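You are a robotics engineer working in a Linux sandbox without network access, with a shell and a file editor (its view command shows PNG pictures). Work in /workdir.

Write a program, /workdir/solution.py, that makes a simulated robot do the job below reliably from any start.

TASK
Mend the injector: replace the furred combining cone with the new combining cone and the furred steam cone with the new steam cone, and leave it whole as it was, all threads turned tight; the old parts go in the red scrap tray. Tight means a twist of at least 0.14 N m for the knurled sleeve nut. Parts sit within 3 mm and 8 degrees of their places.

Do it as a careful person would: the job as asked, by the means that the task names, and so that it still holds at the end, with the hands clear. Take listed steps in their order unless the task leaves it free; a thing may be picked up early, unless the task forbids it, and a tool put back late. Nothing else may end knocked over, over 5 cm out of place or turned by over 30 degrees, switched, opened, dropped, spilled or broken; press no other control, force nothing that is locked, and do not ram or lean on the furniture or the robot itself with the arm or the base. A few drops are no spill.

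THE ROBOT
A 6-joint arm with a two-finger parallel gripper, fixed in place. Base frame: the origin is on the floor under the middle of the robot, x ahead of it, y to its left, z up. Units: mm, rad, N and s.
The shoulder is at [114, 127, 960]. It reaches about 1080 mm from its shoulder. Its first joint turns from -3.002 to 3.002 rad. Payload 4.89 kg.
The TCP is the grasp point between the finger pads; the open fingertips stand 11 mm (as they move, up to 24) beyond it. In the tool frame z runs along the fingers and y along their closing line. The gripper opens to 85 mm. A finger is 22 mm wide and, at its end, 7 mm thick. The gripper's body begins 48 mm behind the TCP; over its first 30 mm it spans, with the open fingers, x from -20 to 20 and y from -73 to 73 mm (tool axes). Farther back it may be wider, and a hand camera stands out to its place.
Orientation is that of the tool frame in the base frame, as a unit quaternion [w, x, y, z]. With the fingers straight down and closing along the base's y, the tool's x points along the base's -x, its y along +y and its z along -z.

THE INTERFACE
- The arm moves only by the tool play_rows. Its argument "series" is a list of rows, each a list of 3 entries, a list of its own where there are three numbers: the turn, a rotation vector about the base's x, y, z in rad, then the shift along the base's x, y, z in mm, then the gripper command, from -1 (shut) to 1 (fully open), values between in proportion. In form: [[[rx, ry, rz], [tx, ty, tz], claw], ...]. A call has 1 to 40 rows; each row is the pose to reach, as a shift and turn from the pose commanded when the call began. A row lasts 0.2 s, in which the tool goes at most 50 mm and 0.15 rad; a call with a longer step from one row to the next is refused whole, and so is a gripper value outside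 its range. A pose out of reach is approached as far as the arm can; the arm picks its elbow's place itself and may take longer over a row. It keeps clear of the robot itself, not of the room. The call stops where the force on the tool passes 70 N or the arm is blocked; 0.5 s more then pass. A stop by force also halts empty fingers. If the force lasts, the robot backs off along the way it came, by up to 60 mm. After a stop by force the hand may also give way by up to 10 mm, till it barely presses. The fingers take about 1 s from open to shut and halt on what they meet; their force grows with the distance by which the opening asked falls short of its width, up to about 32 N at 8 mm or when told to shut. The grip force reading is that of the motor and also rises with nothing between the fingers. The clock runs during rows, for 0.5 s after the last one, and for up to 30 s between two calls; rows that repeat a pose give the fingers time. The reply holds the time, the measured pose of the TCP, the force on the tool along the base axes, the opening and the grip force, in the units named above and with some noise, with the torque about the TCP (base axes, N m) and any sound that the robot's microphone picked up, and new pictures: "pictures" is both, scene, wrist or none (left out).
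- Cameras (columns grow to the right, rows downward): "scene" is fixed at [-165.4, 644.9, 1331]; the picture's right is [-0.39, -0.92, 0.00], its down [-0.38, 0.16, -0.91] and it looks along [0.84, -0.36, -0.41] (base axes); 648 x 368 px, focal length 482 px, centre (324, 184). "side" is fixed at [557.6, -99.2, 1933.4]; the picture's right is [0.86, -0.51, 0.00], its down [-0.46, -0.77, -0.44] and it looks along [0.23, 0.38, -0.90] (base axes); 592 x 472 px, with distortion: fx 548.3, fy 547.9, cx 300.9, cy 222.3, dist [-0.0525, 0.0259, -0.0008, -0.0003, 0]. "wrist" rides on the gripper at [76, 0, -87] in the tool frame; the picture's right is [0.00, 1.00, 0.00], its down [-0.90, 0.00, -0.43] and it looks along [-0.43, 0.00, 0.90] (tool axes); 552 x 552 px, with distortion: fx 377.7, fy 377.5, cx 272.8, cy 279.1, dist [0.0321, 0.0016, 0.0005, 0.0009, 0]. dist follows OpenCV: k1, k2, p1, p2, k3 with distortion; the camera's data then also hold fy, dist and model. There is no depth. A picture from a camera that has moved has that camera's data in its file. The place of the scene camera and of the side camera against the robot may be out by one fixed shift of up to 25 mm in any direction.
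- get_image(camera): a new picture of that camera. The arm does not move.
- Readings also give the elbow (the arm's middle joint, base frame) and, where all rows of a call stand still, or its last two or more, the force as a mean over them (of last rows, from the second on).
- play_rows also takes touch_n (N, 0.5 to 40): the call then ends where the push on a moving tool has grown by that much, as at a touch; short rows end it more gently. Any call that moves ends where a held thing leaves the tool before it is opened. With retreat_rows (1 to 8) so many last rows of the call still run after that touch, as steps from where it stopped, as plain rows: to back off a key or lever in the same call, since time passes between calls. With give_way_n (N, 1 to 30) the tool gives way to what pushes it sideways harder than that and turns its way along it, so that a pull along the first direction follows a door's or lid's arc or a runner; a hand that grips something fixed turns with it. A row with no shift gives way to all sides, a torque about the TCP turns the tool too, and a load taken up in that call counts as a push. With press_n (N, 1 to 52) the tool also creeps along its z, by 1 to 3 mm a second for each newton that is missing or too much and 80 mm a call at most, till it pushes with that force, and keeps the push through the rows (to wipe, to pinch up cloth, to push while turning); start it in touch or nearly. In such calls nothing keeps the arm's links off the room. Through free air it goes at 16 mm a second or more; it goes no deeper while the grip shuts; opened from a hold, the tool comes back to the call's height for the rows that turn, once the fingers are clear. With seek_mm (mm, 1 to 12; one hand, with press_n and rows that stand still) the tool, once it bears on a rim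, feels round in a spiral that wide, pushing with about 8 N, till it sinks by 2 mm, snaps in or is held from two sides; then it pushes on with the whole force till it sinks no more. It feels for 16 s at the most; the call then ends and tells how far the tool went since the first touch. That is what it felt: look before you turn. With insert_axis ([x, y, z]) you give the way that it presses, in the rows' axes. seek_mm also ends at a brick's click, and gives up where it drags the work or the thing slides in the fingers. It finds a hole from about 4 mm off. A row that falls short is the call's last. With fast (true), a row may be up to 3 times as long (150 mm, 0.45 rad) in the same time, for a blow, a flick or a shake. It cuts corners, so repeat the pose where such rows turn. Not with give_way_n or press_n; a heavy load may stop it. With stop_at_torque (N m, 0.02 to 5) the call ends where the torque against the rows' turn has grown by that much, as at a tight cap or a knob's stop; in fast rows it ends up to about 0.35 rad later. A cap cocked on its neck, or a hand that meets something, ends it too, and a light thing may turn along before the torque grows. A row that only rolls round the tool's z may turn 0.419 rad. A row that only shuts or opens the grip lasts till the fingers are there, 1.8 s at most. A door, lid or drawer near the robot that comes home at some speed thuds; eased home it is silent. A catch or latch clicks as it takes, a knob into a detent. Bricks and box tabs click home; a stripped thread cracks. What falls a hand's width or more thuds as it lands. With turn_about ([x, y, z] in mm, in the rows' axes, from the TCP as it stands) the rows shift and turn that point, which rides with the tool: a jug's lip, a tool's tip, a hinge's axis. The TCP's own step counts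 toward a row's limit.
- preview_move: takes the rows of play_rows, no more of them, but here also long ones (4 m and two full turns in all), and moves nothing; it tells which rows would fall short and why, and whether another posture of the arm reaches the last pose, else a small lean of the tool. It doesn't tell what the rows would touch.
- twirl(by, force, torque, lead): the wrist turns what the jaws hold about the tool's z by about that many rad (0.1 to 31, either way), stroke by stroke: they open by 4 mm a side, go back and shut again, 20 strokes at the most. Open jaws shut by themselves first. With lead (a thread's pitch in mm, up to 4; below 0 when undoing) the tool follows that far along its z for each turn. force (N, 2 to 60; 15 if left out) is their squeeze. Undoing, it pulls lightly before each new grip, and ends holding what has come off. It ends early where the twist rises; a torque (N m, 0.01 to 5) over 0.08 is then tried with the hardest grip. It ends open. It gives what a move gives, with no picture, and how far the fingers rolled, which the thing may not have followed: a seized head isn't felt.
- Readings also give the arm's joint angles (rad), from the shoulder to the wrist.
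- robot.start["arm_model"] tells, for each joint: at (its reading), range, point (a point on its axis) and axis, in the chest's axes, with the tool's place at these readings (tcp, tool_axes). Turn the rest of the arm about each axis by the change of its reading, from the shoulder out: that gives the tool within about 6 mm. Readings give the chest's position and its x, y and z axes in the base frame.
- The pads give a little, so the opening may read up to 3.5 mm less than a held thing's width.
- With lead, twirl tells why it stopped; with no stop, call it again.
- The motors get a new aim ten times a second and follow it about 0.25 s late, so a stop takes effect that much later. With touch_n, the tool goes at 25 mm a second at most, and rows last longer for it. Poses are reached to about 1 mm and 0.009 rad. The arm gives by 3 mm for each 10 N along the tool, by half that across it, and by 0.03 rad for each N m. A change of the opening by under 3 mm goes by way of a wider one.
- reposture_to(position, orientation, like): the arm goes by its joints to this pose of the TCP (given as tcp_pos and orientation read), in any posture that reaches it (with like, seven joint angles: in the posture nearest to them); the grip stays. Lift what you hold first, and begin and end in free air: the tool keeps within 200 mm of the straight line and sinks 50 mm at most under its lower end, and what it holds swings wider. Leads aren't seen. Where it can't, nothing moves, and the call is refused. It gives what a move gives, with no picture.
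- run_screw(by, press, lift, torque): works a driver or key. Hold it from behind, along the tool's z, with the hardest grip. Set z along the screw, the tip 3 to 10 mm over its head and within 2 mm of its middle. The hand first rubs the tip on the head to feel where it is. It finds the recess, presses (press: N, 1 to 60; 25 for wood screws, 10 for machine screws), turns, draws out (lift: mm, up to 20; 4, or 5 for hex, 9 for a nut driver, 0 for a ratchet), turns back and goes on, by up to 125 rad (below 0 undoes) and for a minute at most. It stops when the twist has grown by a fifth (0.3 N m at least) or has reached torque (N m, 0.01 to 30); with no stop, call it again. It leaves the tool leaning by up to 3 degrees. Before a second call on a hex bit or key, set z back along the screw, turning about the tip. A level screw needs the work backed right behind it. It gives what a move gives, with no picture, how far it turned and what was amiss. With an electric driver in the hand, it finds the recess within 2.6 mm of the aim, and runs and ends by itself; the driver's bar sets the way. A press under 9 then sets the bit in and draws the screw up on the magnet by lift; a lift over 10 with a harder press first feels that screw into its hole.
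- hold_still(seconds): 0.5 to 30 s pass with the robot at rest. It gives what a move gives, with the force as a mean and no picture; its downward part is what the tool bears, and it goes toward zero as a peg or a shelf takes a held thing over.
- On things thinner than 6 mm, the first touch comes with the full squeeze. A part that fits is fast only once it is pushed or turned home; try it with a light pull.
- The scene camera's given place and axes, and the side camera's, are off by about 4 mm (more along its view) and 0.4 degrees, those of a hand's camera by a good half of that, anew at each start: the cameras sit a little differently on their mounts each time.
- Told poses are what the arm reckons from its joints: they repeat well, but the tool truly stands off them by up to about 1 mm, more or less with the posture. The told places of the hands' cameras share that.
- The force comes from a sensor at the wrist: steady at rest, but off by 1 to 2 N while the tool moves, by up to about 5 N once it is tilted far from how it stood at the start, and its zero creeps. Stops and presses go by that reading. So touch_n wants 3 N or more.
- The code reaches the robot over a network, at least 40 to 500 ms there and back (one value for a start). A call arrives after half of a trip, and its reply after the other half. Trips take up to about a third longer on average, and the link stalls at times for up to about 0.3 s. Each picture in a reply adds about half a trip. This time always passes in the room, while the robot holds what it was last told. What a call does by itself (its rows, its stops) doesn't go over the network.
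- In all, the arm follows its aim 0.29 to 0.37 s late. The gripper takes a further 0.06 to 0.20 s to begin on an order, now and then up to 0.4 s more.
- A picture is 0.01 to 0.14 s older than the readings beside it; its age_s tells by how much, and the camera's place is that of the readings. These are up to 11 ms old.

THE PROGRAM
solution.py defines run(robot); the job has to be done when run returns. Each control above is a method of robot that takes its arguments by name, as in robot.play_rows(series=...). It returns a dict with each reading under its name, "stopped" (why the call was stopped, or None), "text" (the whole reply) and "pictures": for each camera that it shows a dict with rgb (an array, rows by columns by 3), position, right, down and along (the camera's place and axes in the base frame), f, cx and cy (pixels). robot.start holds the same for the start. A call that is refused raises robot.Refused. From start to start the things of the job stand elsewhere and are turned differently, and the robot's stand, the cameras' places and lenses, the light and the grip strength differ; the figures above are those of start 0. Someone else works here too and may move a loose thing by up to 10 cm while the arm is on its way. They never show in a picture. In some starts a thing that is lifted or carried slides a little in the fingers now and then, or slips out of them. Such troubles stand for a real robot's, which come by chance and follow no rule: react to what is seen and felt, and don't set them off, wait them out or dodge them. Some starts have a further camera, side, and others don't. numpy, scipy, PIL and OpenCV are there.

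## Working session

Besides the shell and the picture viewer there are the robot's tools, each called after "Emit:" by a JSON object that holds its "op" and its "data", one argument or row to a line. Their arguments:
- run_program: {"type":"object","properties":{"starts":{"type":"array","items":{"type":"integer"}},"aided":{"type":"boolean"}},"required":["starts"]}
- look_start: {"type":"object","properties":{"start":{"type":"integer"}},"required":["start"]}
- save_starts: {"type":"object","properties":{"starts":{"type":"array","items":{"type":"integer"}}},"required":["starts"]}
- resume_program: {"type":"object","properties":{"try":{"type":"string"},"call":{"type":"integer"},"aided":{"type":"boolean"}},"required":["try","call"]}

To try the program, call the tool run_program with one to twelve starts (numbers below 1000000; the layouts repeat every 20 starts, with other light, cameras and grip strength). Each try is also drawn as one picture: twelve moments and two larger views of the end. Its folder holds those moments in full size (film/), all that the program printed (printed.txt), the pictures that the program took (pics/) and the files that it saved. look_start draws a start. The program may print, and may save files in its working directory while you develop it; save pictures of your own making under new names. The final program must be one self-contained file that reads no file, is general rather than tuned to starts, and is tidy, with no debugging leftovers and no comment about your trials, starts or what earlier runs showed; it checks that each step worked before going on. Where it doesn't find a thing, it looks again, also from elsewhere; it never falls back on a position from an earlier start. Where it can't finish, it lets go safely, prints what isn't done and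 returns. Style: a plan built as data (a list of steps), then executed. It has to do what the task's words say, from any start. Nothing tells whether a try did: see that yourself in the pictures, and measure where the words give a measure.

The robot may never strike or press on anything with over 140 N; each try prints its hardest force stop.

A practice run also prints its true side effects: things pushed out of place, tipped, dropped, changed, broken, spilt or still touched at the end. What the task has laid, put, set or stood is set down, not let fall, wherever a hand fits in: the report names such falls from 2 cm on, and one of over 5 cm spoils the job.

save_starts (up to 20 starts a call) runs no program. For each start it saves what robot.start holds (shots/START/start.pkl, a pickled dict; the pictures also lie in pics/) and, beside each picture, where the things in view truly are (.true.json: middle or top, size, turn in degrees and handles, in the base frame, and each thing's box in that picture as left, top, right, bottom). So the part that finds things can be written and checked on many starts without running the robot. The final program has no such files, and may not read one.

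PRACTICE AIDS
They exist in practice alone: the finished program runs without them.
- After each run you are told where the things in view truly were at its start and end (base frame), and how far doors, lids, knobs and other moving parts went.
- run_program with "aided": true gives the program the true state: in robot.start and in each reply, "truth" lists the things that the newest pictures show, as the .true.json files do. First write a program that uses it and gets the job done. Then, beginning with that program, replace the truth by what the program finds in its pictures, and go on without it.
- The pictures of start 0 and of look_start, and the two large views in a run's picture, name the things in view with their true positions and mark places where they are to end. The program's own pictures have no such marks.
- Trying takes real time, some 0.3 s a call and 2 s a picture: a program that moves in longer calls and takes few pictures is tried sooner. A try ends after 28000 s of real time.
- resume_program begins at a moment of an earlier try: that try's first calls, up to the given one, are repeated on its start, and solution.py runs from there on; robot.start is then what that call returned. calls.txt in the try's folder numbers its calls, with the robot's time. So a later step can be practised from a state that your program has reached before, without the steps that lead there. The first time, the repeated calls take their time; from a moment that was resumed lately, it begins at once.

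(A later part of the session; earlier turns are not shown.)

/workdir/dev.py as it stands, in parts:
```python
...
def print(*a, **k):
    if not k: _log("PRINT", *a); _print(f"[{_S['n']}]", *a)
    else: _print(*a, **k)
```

```bash
cd /workdir && python3 - <<'E'
s=open('lg').read()
s=s.replace("    l=re.sub(r' +',' ',l)","    l=re.sub(r'fit_part \\(\\((v\\d+).*?\\), ([a-z ]+),.*->',r'fit_part \\1 \\2 ->',l)\n    l=re.sub(r' +',' ',l)")
s=s.replace("        if 'f' not in opt","        if 'q' in opt and re.search(r' 120[3-6]\\.|  ?124[3-6]\\.',l) and 'STOP' not in l: continue\n        if 'f' not in opt")
open('lg','w').write(s)
E
./lg 015_start5 186 187 f; ./lg 015_start5 218 220 f; echo; ./lg 015_start5 236 273 qt "new comb" | grep -v "steam\|sleeve\|triang" | cut -c1-170 | tail -16; echo; ./lg 015_start0 132 138 qt "new comb"| cut -c1-170; ./lg 015_start0 150 204 qt "new comb" | grep -v "fit_part.*\(steam\|sleeve\)\|triang" | cut -c1-150; echo;  ./lg 015_start14 814 820 f
```

```text
186 t418 play1 <[582. 710.1 886.5] yaw-240 tilt0> roll-1.31 w14.8 F[0.0, 0.0, 0.2] T0.02
187 t421 play8 <[582.2 710.4 938.8] yaw-240 tilt0> roll-1.31 w0.0 F[-0.2, 0.1, -0.4] T0.01
PRINT fit the new combining cone: the new combining cone slipped out of the fingers
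== regroup ()
218 t489 play1 <[581.3 709.1 886. ] yaw-239 tilt1> roll-1.33 w15.2 F[-0.3, 0.7, -0.1] T0.02
219 t491 play8 <[581.3 709.4 938. ] yaw-239 tilt1> roll-1.33 w15.2 F[-0.3, 0.3, -0.3] T0.0
== set_down ()
 . placement (shape28, Hold([-4.69 0. 15.31],74.8deg), ) -> <[721.8 510.3 883.7] yaw-120 tilt15>
 ! route room 2.0 at 43 of 45
220 t494 play27 <[544.7 624.4 1041.1] yaw-247 tilt1> roll-1.23 w0.0 F[-0.3, 0.0, 0.0] T0.01 STOP row 8: the held thing left the tool; the commanded pose is heard: thud

256 t578 play11 T4 <[579.7 706.9 902.4] yaw-210 tilt11> roll-1.90 w15.2 T0.04
257 t581 play17 T4 <[579.6 707.7 887.8] yaw-210 tilt11> roll-1.89 w15.2 T0.03 STOP row 15: touch
== pick (new combining cone, 0.900)
== inspect (new combining cone, [588.61 702.02 867.67])
262 t594 play1 PIC <[631.7 726.2 961.7] yaw30 tilt17> roll0.24 w22.8 T0.01 [new comb [587, 698, 867] t90]
264 t598 play1 PIC <[575.3 752.6 947.4] yaw0 tilt32> roll0.85 w22.8 T-0.02 [new comb [587, 698, 867] t90]
267 t606 play1 PIC <[558.9 701.7 942.7] yaw-180 tilt0> roll-2.34 w22.8 T0.01 [new comb [587, 698, 867] t90]
 . fit_part v262 new combining cone -> (([581.41 702.32 860.17], [0. 0. 1.]), 0.685)
 . grasp (shape28, ([581.41 702.32 860.17], [0. 0. 1.]), 0.900) -> <[577.3 700. 888.1] yaw30 tilt34>
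 . room [4.5] Hold([11.85 0. 25.7 ],-145.6deg)
269 t615 play1 PIC <[577.5 700.2 940.5] yaw30 tilt34> roll0.26 w22.8 T-0.02 [new comb [587, 698, 867] t90]
 . last_look (new combining cone, ([581.41 702.32 860.17], [0. 0. 1.])) -> ([581.41 702.32 860.17], [0. 0. 1.])
270 t619 play14 T4 <[576.9 699.9 892.2] yaw30 tilt34> roll0.26 w22.8 T0.0
271 t620 play4 T4 <[577.5 699.7 888.2] yaw30 tilt35> roll0.25 w23.2 T-0.03
PRINT fit the new combining cone: the fingers did not close on the new combining cone
== regroup ()

132 t268 play1 PIC <[674.4 559.4 1041.6] yaw0 tilt32> roll0.59 w22.8 T-0.12 [new comb [688, 314, 874] t0]
 . triangulate ((v130, v132), ([649.1 509.1 938.65], [649.44 509.24 938.65]), 938.646, 0.500) -> ([649.23 509.19 938.71], 0.173)
== pick (new combining cone, 0.900)
 . grasp (shape28, ([688.58 313.92 887.96], [-0. -0. -1.]), 0.900) -> <[688.6 313.9 901.4] yaw15 tilt0>
 . room [31.18] Hold([0. 0. 13.47],0.0deg)
134 t272 play1 PIC <[688.7 314. 953.6] yaw15 tilt0> roll0.01 w22.8 T0.0 [new comb [688, 314, 874] t0]
 . last_look (new combining cone, ([688.58 313.92 887.96], [-0. -0. -1.])) -> ([688.57 313.25 887.96], [-0. -0. -1.])
135 t276 play14 T4 <[688.3 313. 904.9] yaw15 tilt0> roll0.01 w22.8 T-0.01
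136 t277 play4 T4 <[688.5 313.2 901.5] yaw15 tilt0> roll0.01 w22.8 T-0.01
PRINT fit the new combining cone: the fingers did not close on the new combining cone
== regroup ()
 . bench 859.6460494739487 {'scrap tray': ([529.5, 676.6], 166), 'injector base': ([651.0, 510.8], 176), 'cone board': ([780.6, 351.7], 130)} [[773.0,
152 t310 play39 T4 <[648.9 509.3 962.9] yaw30 tilt0> roll0.01 w0.0 T0.0 STOP row 39: touch
 . feel_top (124) -> 938.666
== sight_injector ()
155 t315 play1 PIC <[724.6 459.5 1014.1] yaw0 tilt0> roll0.44 w0.0 T-0.01 [new comb [753, 272, 867] t75]
157 t318 play1 PIC <[674. 558.6 1041.4] yaw-0 tilt31> roll0.60 w0.0 T-0.1 [new comb [753, 272, 867] t75]
== pick (new combining cone, 0.900)
 . fit_part v142 new combining cone -> (([502.98 832.7 859.65], [0. 0. 1.]), 0.540)
 . fit_part v142 new combining cone -> (([764.74 265.73 870.24], [-0.79 0.56 -0.26]), 0.664)
== inspect (new combining cone, [753.32 273.37 869.65])
159 t322 play1 PIC <[754.3 332.1 945.1] yaw30 tilt0> roll-0.26 w0.0 T-0.01 [new comb [753, 272, 867] t75]
161 t325 play1 PIC <[766.7 223.7 948.9] yaw30 tilt31> roll-0.42 w0.0 T-0.12 [new comb [753, 272, 867] t75]
163 t330 play1 PIC <[737.8 299.1 944.6] yaw-240 tilt0> roll-1.86 w0.0 T0.0 [new comb [753, 272, 867] t75]
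 . fit_part v159 new combining cone -> (([764.97 265.16 870.24], [-0.81 0.53 -0.26]), 0.908)
 . grasp (shape28, ([764.97 265.16 870.24], [-0.81 0.53 -0.26]), 0.900) -> <[748.9 275.8 886.1] yaw-213 tilt46>
 . room [4.2] Hold([2.09 0. 24.89],-120.9deg)
166 t336 play1 PIC <[748.6 275.8 938.6] yaw-214 tilt46> roll-2.34 w22.8 T-0.29 [new comb [753, 272, 867] t75]
 . last_look (new combining cone, ([764.97 265.16 870.24], [-0.81 0.53 -0.26])) -> ([764.97 265.16 870.24], [-0.81 0.53 -0.26])
167 t340 play14 T4 <[749.4 275.3 889.3] yaw-214 tilt46> roll-2.34 w22.8 T-0.29
168 t341 play4 T4 <[748.8 276.7 886.4] yaw-214 tilt46> roll-2.34 w22.8 T-0.35
== set_down ()
 . placement (shape28, Hold([2.15 0. 25.51],-121.1deg), ) -> <[668.6 629.9 887.9] yaw-225 tilt31>
 . TRUE HOLD middle [-10.1 -0.3 18.1] believed [-9.8 0. 18.3] tilt 89 believed 90
172 t350 play1 PIC <[668.2 629.4 939.7] yaw-225 tilt31> roll-1.57 w14.8 T-0.14 [new comb [669, 629, 919] t89]
 . fit_hold (v172, shape28, Hold([2.15 0. 25.51],-121.1deg)) -> Hold([2.15 0. 25.51],-121.1deg)
173 t354 play11 T4 <[669.4 629.9 901.2] yaw-225 tilt31> roll-1.56 w14.8 T-0.13
174 t357 play16 T4 <[668.4 630.4 888.2] yaw-225 tilt31> roll-1.56 w14.8 T-0.18 STOP row 14: touch
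== pick (new combining cone, 0.900)
== inspect (new combining cone, [669.35 629.16 867.15])
179 t368 play1 PIC <[711.9 653.7 961.2] yaw30 tilt17> roll0.12 w23.2 T-0.03 [new comb [669, 630, 867] t90]
181 t371 play1 PIC <[655.8 679.3 947.1] yaw0 tilt31> roll0.72 w23.2 T-0.12 [new comb [669, 630, 867] t90]
183 t378 play1 PIC <[719.3 635.2 947.3] yaw90 tilt17> roll-0.99 w23.2 T0.04 [new comb [669, 630, 867] t90]
 . fit_part v179 new combining cone -> (([679.13 619.67 867.15], [-0.69 0.72 0. ]), 0.884)
 . grasp (shape28, ([679.13 619.67 867.15], [-0.69 0.72 0. ]), 0.900) -> <[671.9 627.2 887.3] yaw-46 tilt11>
 . room [4.5] Hold([-14.27 -0. 17.68],78.5deg)
185 t386 play1 PIC <[671.5 627.6 939.6] yaw-47 tilt12> roll1.40 w23.2 T0.04 [new comb [669, 630, 867] t90]
 . last_look (new combining cone, ([679.13 619.67 867.15], [-0.69 0.72 0. ])) -> ([679.13 619.67 867.15], [-0.69 0.72 0. ])
186 t389 play14 T4 <[672.6 626.7 891. ] yaw-46 tilt12> roll1.39 w23.2 T0.03
187 t391 play4 T4 <[671.5 627.7 887.6] yaw-46 tilt11> roll1.39 w23.2 T0.04
== set_down ()
 . placement (shape28, Hold([-14.91 0. 17.85],78.6deg), ) -> <[706.5 629.9 887.6] yaw-195 tilt11>
 . TRUE HOLD middle [-0.1 0.2 20.6] believed [-1.2 0. 20.6] tilt 90 believed 90
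192 t406 play1 PIC <[706.2 629.3 939.2] yaw-195 tilt12> roll-2.22 w14.8 T-0.02 [new comb [710, 628, 919] t90]
 . fit_hold (v192, shape28, Hold([-14.91 0. 17.85],78.6deg)) -> Hold([-6.58 0. 19.54],78.6deg)
193 t409 play11 T4 <[698.7 632.1 901.9] yaw-195 tilt12> roll-2.21 w14.8 T-0.03
194 t412 play16 T4 <[698.1 632.4 887.5] yaw-195 tilt11> roll-2.22 w14.8 T-0.03 STOP row 14: touch
== pick (new combining cone, 0.900)
== inspect (new combining cone, [709.35 629.16 867.15])
199 t425 play1 PIC <[714.9 632.6 947.5] yaw30 tilt17> roll0.10 w22.8 T-0.05 [new comb [701, 631, 867] t90]
201 t431 play1 PIC <[650.6 627.9 942.3] yaw-120 tilt0> roll2.75 w22.8 T-0.01 [new comb [701, 631, 867] t90]
204 t442 play1 PIC <[758.8 591.8 984.7] yaw90 tilt32> roll-1.08 w22.8 T0.11 [new comb [701, 631, 867] t90]
 . fit_part v199 new combining cone -> (([713.35 632.16 867.15], [-1. 0. 0.]), 0.650)
PRINT fit the new combining cone: the new combining cone was not found
== regroup ()

814 t1936 play1 <[564.7 558. 967.4] yaw-198 tilt0> roll-2.17 w27.3 F[0.1, 0.4, -1.1] T0.03
815 t1937 play1 <[564.7 558. 967.4] yaw-198 tilt0> roll-2.17 w38.1 F[0.4, 0.6, -1.2] T0.02
816 t1940 play12 <[564.7 558. 967.3] yaw-90 tilt0> roll2.23 w38.1 F[0.6, 0.5, -1.7] T0.02
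817 t1942 play1 <[564.8 558. 967.4] yaw-90 tilt0> roll2.22 w28.0 F[0.7, 0.9, -1.4] T0.01
818 t1945 play15 <[564.8 557.9 967.9] yaw-198 tilt0> roll-2.18 w28.0 F[0.3, 0.4, -1.6] T0.01
819 t1947 play3 <[564.9 558. 971.1] yaw-198 tilt0> roll-2.17 w28.0 F[0.4, 0.1, -3.0] T0.01
820 t1949 play8 <[564.7 558.2 1024. ] yaw-198 tilt0> roll-2.17 w0.0 F[0.8, -0.5, -2.1] T0.02
PRINT screw the sleeve nut on tight: the sleeve nut slipped out of the fingers
== let_go ()
```

```bash
cd /workdir && for r in runs/015_*; do python3 - $r <<'E'
import sys,re,numpy as np
n=0;k=0
for l in open(sys.argv[1]+'/log.txt'):
    m=re.match(r'(\d+) t',l)
    if m:n=m[1]
    m=re.search(r'TRUE HOLD middle \[(.*?)\] believed \[(.*?)\] tilt (\d+) believed (\d+)',l)
    if m:
        k+=1;d=np.array(m[1].split(),float)-np.array(m[2].split(),float)
        if np.linalg.norm(d)>1.6 or abs(int(m[3])-int(m[4]))>3: print(sys.argv[1][9:],n,d.round(1),m[3],m[4])
    m=re.search(r'fit_hold .*(Hold\(.*?\))\) -> (Hold\(.*?\))',l)
    if m and m[1]!=m[2]: print('   changed',n,m[1],m[2])
print(sys.argv[1],k)
E
done 2>&1 | head -70; ./lg 015_start4 180 204 qtf "steam" | cut -c1-200 | sed 's/\[furred steam[^]]*\] t[0-9]*\]//' | tail -22
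```

```text
   changed 192 Hold([-14.91   0.    17.85],78.6deg) Hold([-6.58  0.   19.54],78.6deg)
runs/015_start0 16
runs/015_start1 25
runs/015_start14 13
start17 86 [ 1.3 -0.2 -1. ] 0 0
start17 137 [-1.5 -0.2  0.7] 0 0
start17 169 [ 0.2 -0.8 -0.3] 98 90
   changed 170 Hold([-14.73  -0.    20.34],90.4deg) Hold([-3.23  0.   20.26],90.4deg)
start17 174 [-11.1  -0.1   0.2] 98 90
start17 176 [-11.9  -0.6  -0.4] 87 78
start17 178 [-10.9  -0.4   0.1] 100 90
start17 180 [-11.2  -0.1  -0.4] 87 78
start17 182 [-11.2  -0.2   0.2] 100 90
start17 184 [-12.1  -0.   -0.4] 100 91
start17 186 [-11.9  -0.3   0.4] 68 59
start17 189 [-10.8   0.5   0. ] 99 90
start17 194 [-11.4  -0.6   0.2] 99 90
start17 196 [-11.4  -0.6  -0.3] 87 78
start17 198 [-11.6   0.3   0. ] 99 90
start17 200 [-11.2  -0.7   0.1] 87 78
start17 202 [-11.   -0.1  -0.3] 99 90
start17 204 [-11.4  -0.4  -0.1] 99 90
start17 206 [-11.5  -0.   -0.4] 67 59
start17 209 [-11.5  -0.   -0.1] 99 90
start17 231 [-2.1 -0.  -0.3] 92 90
start17 233 [-2.2  0.2 -0.3] 104 77
start17 235 [-1.8 -0.3 -0.6] 92 90
start17 237 [-3.  -0.3 -0.6] 105 77
start17 239 [-2.7 -0.5 -0.4] 92 90
start17 241 [-2.7 -0.  -0.6] 92 90
start17 243 [-2.8  0.  -0.1] 123 58
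start17 245 [-3.3  0.4 -0.8] 94 90
   changed 246 Hold([-14.41  -0.    19.6 ],89.8deg) Hold([-0.66  0.   19.64],89.8deg)
start17 284 [-2.1 -0.4 -2.4] 173 0
   changed 285 Hold([-11.5    0.    17.92],44.2deg) Hold([-9.06  0.   20.43],44.2deg)
runs/015_start17 33
start4 190 [-1.8  0.1 -1. ] 178 0
   changed 191 Hold([-15.68   0.    12.9 ],43.9deg) Hold([-9.27  0.   19.56],43.9deg)
start4 248 [-4.4 -0.3 -1.1] 176 0
start4 256 [-3.7 -0.  -2.1] 179 0
start4 258 [-3.7 -0.1 -2. ] 167 13
start4 260 [-3.8  0.  -2.3] 180 0
start4 262 [-3.8 -0.4 -1.7] 168 12
start4 264 [-4.4  0.1 -1.7] 180 0
start4 266 [-3.8  0.  -1.5] 180 0
start4 268 [-3.6 -0.2 -1.7] 149 32
start4 270 [-4.4  0.2 -1.6] 180 0
start4 278 [-3.6 -0.5 -2.4] 177 0
start4 280 [-4.1  0.  -2.3] 169 13
start4 282 [-3.6  0.2 -1.9] 178 0
start4 284 [-3.7  0.  -2.7] 170 13
start4 286 [-3.7 -0.2 -2.3] 178 0
start4 288 [-3.5  0.  -2.2] 178 0
start4 290 [-3.7 -0.5 -1.9] 151 32
start4 292 [-4.  -0.4 -2.5] 178 0
start4 339 [-1.  -0.2 -2.8] 91 90
start4 358 [ 2.8 -0.3 -1. ] 92 90
runs/015_start4 29
start5 306 [ 2.4 -0.1  1.5] 1 0
   changed 307 Hold([-8.69  0.   14.94],40.9deg) Hold([-6.56  0.   17.39],40.9deg)
start5 358 [-0.4 -0.1  3. ] 0 0
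runs/015_start5 15
start7 139 [-1.6 -0.3  0.2] 1 0
runs/015_start7 31
runs/015_start9 13
 . fit_part v179 new combining cone -> (([738.2 583.47 870.15], [-0.51 0.82 -0.26]), 0.600)
 . grasp (shape22, ([726.83 598.37 865.56], [0.69 -0.72 0. ]), 0.900) -> <[727.8 597.4 886. ] yaw-226 tilt46>
 . room [1.66] Hold([-15.61 -0. 13.29],44.2deg)
 ! route room 2.0 at 10 of 12
185 t417 play1 PIC <[727.5 596.7 937.9] yaw-226 tilt46> roll-1.56 w19.9 F[-0.6, -3.1, -2.4] T0.23 [new steam [732, 592, 866] t90]
 . last_look (new steam cone, ([726.83 598.37 865.56], [0.69 -0.72 0. ])) -> ([726.83 598.37 865.56], [0.69 -0.72 0. ])
186 t421 play13 T4 <[728.2 597.4 889.9] yaw-226 tilt46> roll-1.55 w19.9 F[-0.3, -3.1, -1.1] T0.22
187 t422 play4 T4 <[728.1 597.4 885.8] yaw-226 tilt46> roll-1.55 w19.9 F[-0.8, -3.4, -1.4] T0.28
== bring_onto_injector (new steam cone, 7)
 . TRUE HOLD middle [-9.9 0.1 19.8] believed [-8.1 0. 20.8] tilt 178 believed 0
191 t434 play1 PIC <[635. 502.5 1017.3] yaw30 tilt44> roll0.01 w12.0 F[-4.4, -1.6, -0.7] T-0.07 [new steam [653, 513, 1010] t178]
 . fit_hold (v191, shape22, Hold([-15.68 0. 12.9 ],43.9deg)) -> Hold([-9.27 0. 19.56],43.9deg)
192 t436 play9 T4 <[635.7 502.2 989.5] yaw30 tilt44> roll0.02 w12.0 F[-3.6, -1.6, -0.8] T-0.02
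193 t441 play17 T4 <[634.8 502.2 970.1] yaw30 tilt44> roll0.02 w12.0 F[-4.8, -1.5, 0.2] T-0.07 STOP row 17: touch
195 t444 play6 {'press_n': 8} <[634.7 502.2 969.6] yaw30 tilt45> roll0.01 w12.0 F[-4.6, -1.2, 7.7] T-0.09
== check_seated (new steam cone, 8)
200 t456 play37 T4 <[652.7 512.9 997.4] yaw30 tilt0> roll0.02 w0.0 F[-1.0, 0.8, 0.4] T0.02 STOP row 15: touch
201 t458 play6 {'press_n': 8} <[652.6 513.1 997.1] yaw30 tilt0> roll0.02 w0.0 F[-2.0, 0.5, 7.9] T0.01
203 t461 play9 T4 <[652.7 513.1 997.5] yaw30 tilt0> roll0.02 w0.0 F[-1.0, 0.1, 0.9] T0.02 STOP row 6: touche
 . feel_top (117, 8) -> 973.265
PRINT fit the new steam cone: the new steam cone sits +6.7 mm off its seat
== regroup ()
```

```bash
cd /workdir && wc -l src/*.py && cat src/1_model.py src/2_vision.py
```

```text
  259 src/1_model.py
  360 src/2_vision.py
  118 src/3_bench.py
  157 src/4_arm.py
  123 src/5_planner.py
  371 src/6_job.py
   40 src/7_plan.py
 1428 total
"""Mend the injector: swap both furred cones for the new ones and screw the sleeve nut tight again.

The job is the list PLAN at the end of this file. Everything is found with the wrist camera, which
is calibrated on the injector itself; heights are confirmed by touch. Lengths are in mm, angles in
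rad. A part's pose is the middle of its head's face and its axis, from the head towards the tip.
"""
import itertools
from collections import namedtuple
from contextlib import suppress
from dataclasses import dataclass
from functools import cached_property, lru_cache

import cv2
import numpy as np
from scipy.optimize import least_squares
from scipy.spatial.transform import Rotation

UP = np.array([0.0, 0.0, 1.0])
Pose = namedtuple("Pose", "at axis")
ToolPose = namedtuple("ToolPose", "tcp axes")


class Mishap(Exception):
    """Something did not go as planned; the step can be tried again after a fresh look."""


# ---------------------------------------------------------------- the things of the job

@dataclass(frozen=True)
class Shape:
    """A turned part. Profiles and rings are (depth below the head's face, radius)."""
    pieces: tuple       # convex stretches of the profile, the head first
    rings: tuple        # circular edges that show on the head's face
    seat: float         # height of the head's face over the bench when the part is home
    depths: tuple = ()  # how far the fingertips may reach down the upright head, best first
    sag: float = 0.0    # how steeply the axis points down when the part lies on its side

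    @property
    def head(self):
        return self.pieces[0][-1][0]

    @property
    def radius(self):
        return self.pieces[0][-1][1]

    @property
    def length(self):
        return self.pieces[-1][-1][0]

    @property
    def jaws(self):
        """The opening at which the fingers pass by the head."""
        return 2 * self.radius + 8


SLEEVE = Shape(pieces=(((0, 11.3), (2.3, 13.5), (42, 13.6)),),
               rings=((0, 11.3), (0, 3.0)), seat=112, depths=(32, 24, 16))
COMBINING = Shape(pieces=(((0, 7.0), (0.5, 7.5), (13, 7.5)), ((13, 5.2), (20, 5.2), (28, 3.3))),
                  rings=((0, 7.0), (0, 5.0), (1.2, 3.9)), seat=92, depths=(11, 9, 7), sag=0.26)
STEAM = Shape(pieces=(((0, 4.9), (1.2, 6.0), (15, 6.0)), ((15, 3.6), (22, 2.2))),
              rings=((0, 4.9), (0, 3.8), (1.4, 2.4), (1.2, 6.0)), seat=107, depths=(12, 9, 7))
MOUTH = Shape(pieces=(((0, 9.0), (9, 9.5)),), rings=((0, 9.0), (0, 6.4), (1.2, 5.3)), seat=79)

Part = namedtuple("Part", "name shape colour")
BODY = Part("injector body", MOUTH, "brass")
NUT = Part("sleeve nut", SLEEVE, "brass")
OLD_STEAM = Part("furred steam cone", STEAM, "furred")
OLD_COMBINING = Part("furred combining cone", COMBINING, "furred")
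NEW_STEAM = Part("new steam cone", STEAM, "brass")
NEW_COMBINING = Part("new combining cone", COMBINING, "brass")
PARTS = (NUT, OLD_STEAM, OLD_COMBINING, NEW_STEAM, NEW_COMBINING)

Slab = namedtuple("Slab", "name colour length width height")
TRAY = Slab("scrap tray", "red", 150, 110, 28)
BASE = Slab("injector base", "blue", 110, 80, 23)
BOARD = Slab("cone board", "pale", 150, 90, 10)
TRAY_FLOOR = 4
BOARD_SOCKETS = ((0, 10, 21), (45, 11.5, 26))  # (place along the board, radius, height)
PIPES = (84, 22, 62)                           # length, width and height of the injector's branches
COLUMN = (15, 120)                             # radius and height of the injector itself
TALL = 300                                     # height given to whatever is not recognised

THREAD_PITCH = 1.0
STROKE = 4.4          # how far the hand turns the nut between two grips
MOST_STROKES = 12
SNUG_TORQUE = 0.08    # N m at which quick turning gives way to slow tightening
TIGHT_TORQUE = 0.19   # N m; the job asks for 0.14 at least
LEAST_TORQUE = 0.16   # N m that the tightened nut must be felt to resist
TOUCH_FORCE = 4       # N
SEATING_FORCE = 8     # N
HOVER = 52            # height over a grip from which the hand comes straight down
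FLOOR_GAP = 1.5       # between the fingertips and the surface on which a part lies
MOST_CANT = 0.9       # largest angle between fingers and cone at which it can still be fitted
LEAST_CLARITY = 0.07
LEAST_OVERLAP = 0.68
ATTEMPTS = 6


# ---------------------------------------------------------------- geometry

def unit(vector):
    return vector / np.linalg.norm(vector, axis=-1, keepdims=True)


def level(angle):
    """Horizontal unit vector(s) with the given heading."""
    return np.stack([np.cos(angle), np.sin(angle), np.zeros_like(angle, dtype=float)], axis=-1)


def heading(vector):
    return np.arctan2(vector[..., 1], vector[..., 0])


def wrap(angle):
    return (angle + np.pi) % (2 * np.pi) - np.pi


def grid(*ranges):
    return np.array(list(itertools.product(*ranges)), dtype=float)


def tool_axes(yaw, lean=0.0):
    """Tool pointing down with its camera facing along yaw; lean swings the fingers that way."""
    yaw, lean = np.broadcast_arrays(np.asarray(yaw, float), np.asarray(lean, float))
    y = level(yaw + np.pi / 2)
    z = level(yaw) * np.sin(lean)[..., None] - UP * np.cos(lean)[..., None]
    return np.stack([np.cross(y, z), y, z], axis=-1)


def spokes(axis, count):
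    """Unit vectors all round the axis (or axes), at right angles to it."""
    first = unit(np.cross(axis, [0.31, 0.89, 0.33]))
    second = np.cross(axis, first)
    angles = np.linspace(0, 2 * np.pi, count, endpoint=False)[:, None]
    return first[..., None, :] * np.cos(angles) + second[..., None, :] * np.sin(angles)


def outline(shape, pose):
    """Points on each convex piece of a part."""
    around = spokes(pose.axis, 16)
    return [np.concatenate([pose.at + depth * pose.axis + radius * around for depth, radius in piece])
            for piece in shape.pieces]


def middle(shape, pose):
    return pose.at + pose.axis * shape.length / 2


def underside(shape, pose):
    return min(pose.at[2] + depth * pose.axis[2] - radius * np.hypot(pose.axis[0], pose.axis[1])
               for piece in shape.pieces for depth, radius in piece)


def resting(shape, centre, axis, floor):
    """Pose of a part that rests on a level surface with its middle over a given spot."""
    at = np.array([centre[0], centre[1], 0.0]) - axis * shape.length / 2
    return Pose(at + UP * (floor - underside(shape, Pose(at, axis))), axis)


def lying_axis(angle, sag):
    return level(angle) * np.cos(sag) - UP * np.sin(sag)


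def reversed_pose(shape, pose):
    return Pose(pose.at + shape.length * pose.axis, -pose.axis)


def is_upright(pose):
    return pose.axis[2] < -0.8


def climb(score, start, steps, halvings):
    """Pattern search for the best of score, which rates a batch of parameter rows."""
    best, steps = np.array(start, float), np.array(steps, float)
    moves = np.vstack([np.eye(len(best)), -np.eye(len(best))])
    top = score(best[None])[0]
    for _ in range(halvings):
        for _ in range(8):
            trials = best + moves * steps
            scores = score(trials)
            if scores.max() <= top:
                break
            best, top = trials[scores.argmax()], scores.max()
        steps /= 2
    return best, top


# ---------------------------------------------------------------- the hand

PAD_HALF_WIDTH = 11
PAD_LENGTH = 38


def fingertip(opening):
    """How far the fingertips stand beyond the TCP; they swing on links as the hand shuts."""
    return np.sqrt(57.2 ** 2 - (opening / 2 - 5.5) ** 2) - 32.7


def hand_boxes(opening):
    """Boxes (lower corner, upper corner) in the tool frame that hold the fingers and their links."""
    half, tip = opening / 2, fingertip(opening)
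    one_side = [((-11, half, tip - 7), (11, half + 7.5, tip)),
                ((-11, half, tip - PAD_LENGTH), (11, half + 13, tip - 7)),
                ((-20, half, tip - 54), (20, half + 32, tip - PAD_LENGTH)),
                ((-22, 0, -100), (22, 76, min(tip - 54, -40)))]
    return one_side + [((low[0], -high[1], low[2]), (high[0], -low[1], high[2])) for low, high in one_side]


@lru_cache(maxsize=None)
def hand_points(*openings):
    """Points on the outside of the hand at these openings, dense on the fingers and padded farther back."""
    camera, plug = ((38, -24, -122), (105, 24, -76)), ((-61, -24, -124), (-33, 24, -74))
    pads = [box for opening in openings for box in hand_boxes(opening) if box[1][2] > -10]
    links = [box for box in hand_boxes(max(openings)) if box not in pads]
    points = [43 * spokes(UP, 14) - UP * back for back in (95, 130, 170, 210, 250, 290)]
    for boxes, spacing, faces in ((pads, 4, 2), (links + [camera, plug], 20, 1)):
        for low, high in boxes:
            lattice = grid(*[np.linspace(a, b, int(np.ceil((b - a) / spacing)) + 1) for a, b in zip(low, high)])
            points.append(lattice[(np.isclose(lattice, low) | np.isclose(lattice, high)).sum(axis=1) >= faces])
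    return np.concatenate(points).astype(np.float32)


Hold = namedtuple("Hold", "at cant")  # a part in the hand: its face in the tool frame, its axis' angle to the fingers


def held_axis(cant):
    return np.stack([np.sin(cant), np.zeros_like(cant, dtype=float), np.cos(cant)], axis=-1)


def held_pose(tool, hold):
    return Pose(tool.tcp + tool.axes @ hold.at, tool.axes @ held_axis(hold.cant))


def hold_of(tool, pose):
    at, axis = (pose.at - tool.tcp) @ tool.axes, pose.axis @ tool.axes
    return Hold(at * (1, 0, 1), np.arctan2(axis[0], axis[2]))


def axes_round(axis, closing, cant):
    """Tool axes with the fingers closing along one direction and canted to a part's axis."""
    across, cant = np.cross(closing, axis), np.asarray(cant)[..., None]
    z = axis * np.cos(cant) - across * np.sin(cant)
    return np.stack([np.cross(closing, z), np.broadcast_to(closing, z.shape), z], axis=-1)


def carrying(hold, pose, closing):
    """The tool pose(s) that bring a held part to a pose."""
    axes = axes_round(pose.axis, closing, hold.cant)
    return ToolPose(pose.at - axes @ hold.at, axes)


def shifted(tool, shift):
    return ToolPose(tool.tcp + shift, tool.axes)


def entry(batch, index):
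    return type(batch)(*(field[index] for field in batch))


# ---------------------------------------------------------------- pictures

class Optics:
    """What is learnt about the wrist camera: its colour cast and the error (shift, turn) of its mount."""

    def __init__(self, picture):
        log = np.log(cv2.blur(picture["rgb"], (5, 5)).reshape(-1, 3) + 6.0)
        chroma = log - log[:, 1:2]
        grey = np.abs(chroma).max(axis=1) < 0.2
        self.cast = np.median(chroma[grey & (log[:, 1] > np.percentile(log[grey, 1], 40))], axis=0)
        self.mount = np.zeros(6)


class View:
    """One undistorted, colour-balanced wrist picture."""

    def __init__(self, picture, tool, opening, optics):
        self.tool, self.opening, self.optics = tool, opening, optics
        self.lens = np.array([[picture["f"], 0, picture["cx"]],
                              [0, picture.get("fy", picture["f"]), picture["cy"]], [0, 0, 1]])
        self.told_position = np.array(picture["position"], float)
        self.told_axes = np.column_stack([picture["right"], picture["down"], picture["along"]])
        rgb = cv2.undistort(picture["rgb"], self.lens, np.array(picture.get("dist", [0] * 5), float))
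        self.log = np.log(cv2.GaussianBlur(rgb.astype(np.float32), (0, 0), 0.6) + 6) - optics.cast.astype(np.float32)
        smooth = cv2.GaussianBlur(self.log, (0, 0), 0.6)
        self.bright = smooth[..., 1]
        self.yellowness = smooth[..., 1] - smooth[..., 2]
        self.redness = smooth[..., 0] - smooth[..., 1]
        self.place_camera()

    def place_camera(self):
        self.position = self.told_position + self.told_axes @ self.optics.mount[:3]
        self.axes = self.told_axes @ Rotation.from_rotvec(self.optics.mount[3:]).as_matrix()

    def pixels(self, points):
        seen = (points - self.position) @ (self.axes @ self.lens.T)
        return seen[..., :2] / np.maximum(seen[..., 2:], 1.0)

    def mm_per_pixel(self, point):
        return max((point - self.position) @ self.axes[:, 2], 1.0) / self.lens[0, 0]

    def sample(self, image, points):
        flat = self.pixels(points).astype(np.float32).reshape(-1, 2)
        rows = np.resize(flat, (len(flat) // 1024 + 1, 1024, 2))
        values = cv2.remap(image, rows, None, cv2.INTER_LINEAR)
        return values.reshape(-1, *image.shape[2:])[:len(flat)].reshape(points.shape[:-1] + image.shape[2:])

    def flatten(self, image, area, height):
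        """The image laid out on a level plane, on the cells of an Area."""
        cells = np.column_stack([[area.step, 0, 0], [0, area.step, 0],
                                 np.append(area.corner, height) - self.position])
        seen = self.lens @ self.axes.T @ cells
        return cv2.warpPerspective(image.astype(np.float32), seen, (area.size, area.size),
                                   flags=cv2.INTER_LINEAR | cv2.WARP_INVERSE_MAP)

    def shows(self, point):
        return self.sample(self.free, point[None])[0] > 0.5

    @cached_property
    def free(self):
        """1 where the picture shows the room, 0 on its border and where the hand hides it."""
        mask = np.zeros(self.bright.shape, np.uint8)
        mask[8:-8, 8:-8] = 1
        for low, high in hand_boxes(self.opening):
            corners = grid(*zip(np.array(low) - 2.5, np.array(high) + 2.5))
            pixels = self.pixels(self.tool.tcp + corners @ self.tool.axes.T)
            cv2.fillConvexPoly(mask, cv2.convexHull(np.clip(pixels, -3000, 3000).astype(np.int32)), 0)
        return mask.astype(np.float32)

    def uncovered(self, things):
        """Like free, but also 0 on these things, given as (shape, pose)."""
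        mask = self.free.copy()
        for shape, pose in things:
            pixels = np.clip(self.pixels(np.concatenate(outline(shape, pose))), -3000, 3000)
            hull = cv2.convexHull(pixels.astype(np.int32))
            cv2.polylines(cv2.fillConvexPoly(mask, hull, 0), [hull], True, 0, 5)
        return mask

    @cached_property
    def wood(self):
        warmth = self.yellowness + self.redness
        return (warmth > 0.075) & (self.yellowness > -0.04) & (self.redness > 0.04) & (self.redness < 0.4)

    @cached_property
    def red(self):
        return (self.redness > 0.4) & (self.yellowness < 0.22)

    @cached_property
    def blue(self):
        return (self.yellowness < -0.22) & (self.redness < -0.18)

    @cached_property
    def pale(self):
        wood = self.wood & (self.yellowness < 0.4) & (self.free > 0)
        if wood.sum() < 500:
            return wood
        return wood & (self.bright > np.percentile(self.bright[wood], 30) + 0.55)

    @cached_property
    def brass(self):
        """0 to 1: how much yellower than the wood round it a pixel is, or whether it glints."""
        plain = (self.wood & (self.yellowness < 0.36)).astype(np.float32)
        share = cv2.blur(plain, (61, 61)) + 0.02
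        background = (cv2.blur(self.yellowness * plain, (61, 61)) + 0.02 * 0.18) / share
        yellow = np.clip((self.yellowness - background - 0.08) / 0.26, 0, 1) * (self.redness < 0.7)
        glint = (self.bright > 5.45) & (self.redness < 0.04) & (self.yellowness > 0.08)
        return np.maximum(yellow, glint).astype(np.float32)

    @cached_property
    def furred(self):
        """0 to 1: how well a pixel matches the grey-green of scale."""
        grey = np.clip((0.03 - self.redness) / 0.06, 0, 1) * (self.redness > -0.3)
        return (grey * np.clip((self.yellowness + 0.2) / 0.1, 0, 1)).astype(np.float32)


class Area:
    """A square of cells on the bench; arrays over it are indexed [y, x]."""

    def __init__(self, centre, reach, step):
        self.step, self.size = step, int(2 * reach / step)
        self.corner = np.array(centre[:2], float) - reach

    def cells(self, points):
        return (np.asarray(points)[..., :2] - self.corner) / self.step

    def places(self, cells):
        return self.corner + np.asarray(cells) * self.step

    def look_up(self, values, points, *leading):
        cells = np.clip(np.rint(self.cells(points)), 0, self.size - 1).astype(int)
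        return values[(*leading, cells[..., 1], cells[..., 0])]


def blobs(mask, least_area):
    contours, _ = cv2.findContours(mask.astype(np.uint8), cv2.RETR_EXTERNAL, cv2.CHAIN_APPROX_SIMPLE)
    return [contour for contour in contours if cv2.contourArea(contour) >= least_area]


def disc(radius):
    return cv2.getStructuringElement(cv2.MORPH_ELLIPSE, (2 * radius + 1, 2 * radius + 1))


# ---------------------------------------------------------------- finding slabs

class Placed(namedtuple("Placed", "centre yaw")):
    """Where a slab stands: the middle of its foot and the heading of its long side."""

    def points(self, places):
        """Points of its foot, given by their places along and across it."""
        return self.centre + places @ level(self.yaw + np.array([0, np.pi / 2]))

    def rim(self, length, width):
        square = grid(*[np.linspace(-0.5, 0.5, 13)] * 2)
        return self.points(square[np.abs(square).max(axis=1) == 0.5] * (length, width))


def footprints(views, slab, area, bench):
    """Per cell: how many views show the slab's colour both at its foot and top, and how many could."""
    votes = np.zeros((2, area.size, area.size), np.float32)
    for view in views:
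        solid = np.zeros(view.bright.shape, np.uint8)
        mask = cv2.morphologyEx(getattr(view, slab.colour).astype(np.uint8), cv2.MORPH_OPEN, disc(1))
        for contour in blobs(mask, 150):
            slab_sized = cv2.minEnclosingCircle(contour)[1] < 0.8 * slab.length * view.lens[0, 0] / (view.position[2] - bench)
            cv2.drawContours(solid, [cv2.convexHull(contour) if slab_sized else contour], -1, 1, cv2.FILLED)
        for count, image in zip(votes, (solid * view.free, view.free)):
            count += np.minimum(*[view.flatten(image, area, bench + rise) for rise in (0, slab.height)])
    return votes


def find_slab(views, slab, area, bench):
    """Where a rectangle of the slab's colour and size stands, or None."""
    shown, seen = footprints(views, slab, area, bench)
    least = min(len(views), 2) - 0.5
    mask = ((shown > 0.6 * seen) & (shown > least)).astype(np.uint8)
    mask = cv2.morphologyEx(mask, cv2.MORPH_CLOSE, disc(int(6 / area.step)))
    found = []
    for contour in blobs(mask, 0.35 * slab.length * slab.width / area.step ** 2):
        cell, sides, degrees = cv2.minAreaRect(contour)
        placed = Placed(np.append(area.places(cell), bench), np.radians(degrees + 90 * (sides[1] > sides[0])))
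        if area.look_up(seen > least, placed.rim(slab.length + 30, slab.width + 30)).mean() > 0.6:
            found.append((np.abs((np.sort(sides) + 1) * area.step - (slab.width, slab.length)).sum(), placed))
    misfit, placed = min(found, key=lambda fit: fit[0], default=(np.inf, None))
    return placed if misfit < 30 else None


def find_bench_height(views, area, heights):
    """The height at which two views agree best on a tray-sized red patch, or None."""
    def agreement(height):
        if find_slab(views, TRAY, area, height) is None:
            return 0.0
        shown, seen = footprints(views, TRAY, area, height)
        return (shown > 1.5).sum() / ((shown > 0.5) & (seen > 1.5)).sum()

    agreements = [agreement(height) for height in heights]
    return heights[int(np.argmax(agreements))] if max(agreements) > 0.6 else None


# ---------------------------------------------------------------- finding parts

def edge_strength(view, at, axis, rings, near_side_only=False):
    """Mean strength (0 to 1) of the picture's edges on the rings, for a batch of poses."""
    around = spokes(axis, 32)
    gap = 0.9 * view.mm_per_pixel(at.mean(axis=0))
    weight = np.ones(around.shape[:-1])
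    if near_side_only:
        towards = view.position - at
        towards = unit(towards - axis * (towards * axis).sum(axis=-1, keepdims=True))
        weight = np.clip((around * towards[:, None]).sum(axis=-1) - 0.4, 0, 1)
    total = 0.0
    for depth, radius in rings:
        centres = (at + depth * axis)[:, None]
        inner, outer = (view.sample(view.log, centres + (radius + side) * around) for side in (-gap, gap))
        step = np.linalg.norm(inner - outer, axis=-1)
        total = total + (weight * step / (step + 0.3)).sum(axis=-1) / weight.sum(axis=-1)
    return total / len(rings)


def spot_rings(view, shape, guess, reach):
    """Middle of an upright part's face, sought at the height of guess, and how clear it stands out."""
    def strength(shifts):
        at = guess + np.pad(shifts, ((0, 0), (0, 1)))
        return edge_strength(view, at, -UP, shape.rings)

    step = 1.2 * view.mm_per_pixel(guess)
    line = np.arange(-reach, reach + step, step)
    shifts = grid(line, line)
    strengths = strength(shifts)
    shift, top = climb(strength, shifts[strengths.argmax()], (step / 2, step / 2), 4)
    return guess + np.append(shift, 0), top - np.median(strengths)


def triangulate(views, spots, height, doubt):
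    """The point where the sight lines to the spots meet, near a height; and their worst miss."""
    rows, values = [UP[None] * 0.3 / doubt], [[height * 0.3 / doubt]]
    for view, spot in zip(views, spots):
        sight = unit(spot - view.position)
        rows.append(np.eye(3) - np.outer(sight, sight))
        values.append(rows[-1] @ spot)
    point = np.linalg.lstsq(np.vstack(rows), np.concatenate(values), rcond=None)[0]
    return point, max(np.linalg.norm(row @ point - value) for row, value in zip(rows[1:], values[1:]))


def solve_mount(views, pixels, point, height_doubt):
    """Correct the camera's mount so that one point explains the pixels; gives the point and misfit."""
    mount = views[0].optics.mount

    def residuals(values):
        mount[:] = values[3:]
        errors = []
        for view, pixel in zip(views, pixels):
            view.place_camera()
            errors.append((view.pixels(values[:3]) - pixel) * view.mm_per_pixel(point) / 0.15)
        return np.concatenate(errors + [values[3:6] / 3, values[6:] / 0.005, [(values[2] - point[2]) / height_doubt]])

    best = least_squares(residuals, np.concatenate([point, mount]), x_scale=[1] * 6 + [0.005] * 3).x
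    return best[:3], 0.15 * np.abs(residuals(best)[:2 * len(views)]).max()


class Silhouettes:
    """Compares a part's outline with the patches of its colour round one place in several views."""
    SIZE = 112

    def __init__(self, views, part, centre, others):
        self.shape, self.patches = part.shape, []
        for view in views:
            if not view.shows(centre):
                continue
            zoom = view.mm_per_pixel(centre) * self.SIZE / (2.4 * part.shape.length)
            offset = self.SIZE / 2 - zoom * view.pixels(centre)
            warp = np.column_stack([zoom * np.eye(2), offset])
            trust = view.uncovered(others) * (1 - 0.6 * (view.blue | view.red))
            colour, weight = (cv2.warpAffine(image.astype(np.float32), warp, (self.SIZE, self.SIZE))
                              for image in (getattr(view, part.colour), trust))
            self.patches.append((view, zoom, offset, colour, weight, (2 * colour - 1) * weight))

    def masks(self, pose):
        pieces = outline(self.shape, pose)
        for view, zoom, offset, *_ in self.patches:
            mask = np.zeros((self.SIZE, self.SIZE), np.uint8)
            for piece in pieces:
                pixels = (16 * (view.pixels(piece) * zoom + offset)).astype(np.int32)
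                cv2.fillConvexPoly(mask, cv2.convexHull(pixels), 1, shift=4)
            yield mask

    def gain(self, pose):
        return sum(float((mask * patch[-1]).sum()) for mask, patch in zip(self.masks(pose), self.patches))

    def overlap(self, pose):
        """Share of the outline and of the colour round it that coincide, in the better views."""
        shares = []
        for mask, (*_, colour, weight, _) in zip(self.masks(pose), self.patches):
            near = cv2.dilate(mask, disc(12))
            shares.append((mask * colour * weight).sum() / (np.maximum(mask, near * colour) * weight + 1e-6).sum())
        return float(np.mean(sorted(shares)[len(shares) // 3:]))


def fit_part(views, part, centre, floors, others):
    """Best pose of a part resting near centre, standing on either end or lying; and its overlap."""
    shape, silhouettes = part.shape, Silhouettes(views, part, centre, others)
    if len(silhouettes.patches) < min(len(views), 2):
        return None, 0.0
    fits = []
    for sag, floor in itertools.product({np.pi / 2, -np.pi / 2, 0.0, shape.sag}, floors):
        def pose(values):
            return resting(shape, values, lying_axis(values[2], sag), floor)

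        def gain(rows):
            return np.array([silhouettes.gain(pose(row)) for row in rows])

        angles = [0.0] if abs(sag) > 1 else np.arange(0, 2 * np.pi, np.pi / 6)
        starts = grid([centre[0]], [centre[1]], angles)
        starts[:, :2] += level(starts[:, 2])[:, :2] * np.cos(sag) * 0.1 * shape.length
        best, top = climb(gain, starts[gain(starts).argmax()], (2.4, 2.4, 0.24), 4)
        fits.append((top, pose(best)))
    best = max(fits, key=lambda fit: fit[0])[1]
    return best, silhouettes.overlap(best)


def colour_spots(views, colour, bench, others):
    """Points at which several views agree on a small patch of the colour, the clearest first."""
    sights = []
    for index, view in enumerate(views):
        mask = (getattr(view, colour) * view.uncovered(others) > 0.5).astype(np.uint8)
        mask = cv2.morphologyEx(mask, cv2.MORPH_CLOSE, disc(2))
        for pixel, radius in map(cv2.minEnclosingCircle, blobs(cv2.morphologyEx(mask, cv2.MORPH_OPEN, disc(1)), 20)):
            if radius < 36:
                sights.append((index, view.position, unit(view.axes @ np.linalg.solve(view.lens, (*pixel, 1)))))
    if not sights:
        return []
    owners, eyes, rays = map(np.array, zip(*sights))
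    heights = bench + np.arange(6, 150, 4)[:, None]
    points = (eyes + rays * ((heights - eyes[:, 2]) / rays[:, 2])[..., None]).reshape(-1, 3)
    agreement = np.clip(1 - np.linalg.norm(np.cross(points[:, None] - eyes, rays), axis=-1) / 9, 0, 1)
    spots = []
    while True:
        support = sum(agreement[:, owners == index].max(axis=1) for index in set(owners))
        if support.max() < 1.4:
            return spots
        spots.append(points[support.argmax()])
        agreement[:, agreement[support.argmax()] > 0] = 0


def fit_hold(view, shape, hold):
    """How a part sits in the fingers; it counts as unmoved unless its rings clearly show that it has slid."""
    tool = view.tool
    if not -0.6 < hold.cant < 1.9:
        return hold

    def strength(slides):
        at = tool.tcp + (hold.at + slides * held_axis(hold.cant)) @ tool.axes.T
        return edge_strength(view, at, held_pose(tool, hold).axis, shape.rings)

    slides = np.arange(-4, 14, 0.25)[:, None]
    strengths = strength(slides)
    if strengths.max() < strengths[np.abs(slides[:, 0]) < 2].max() + 0.04:
        return hold
    return Hold(hold.at + slides[strengths.argmax()] * held_axis(hold.cant), hold.cant)
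```

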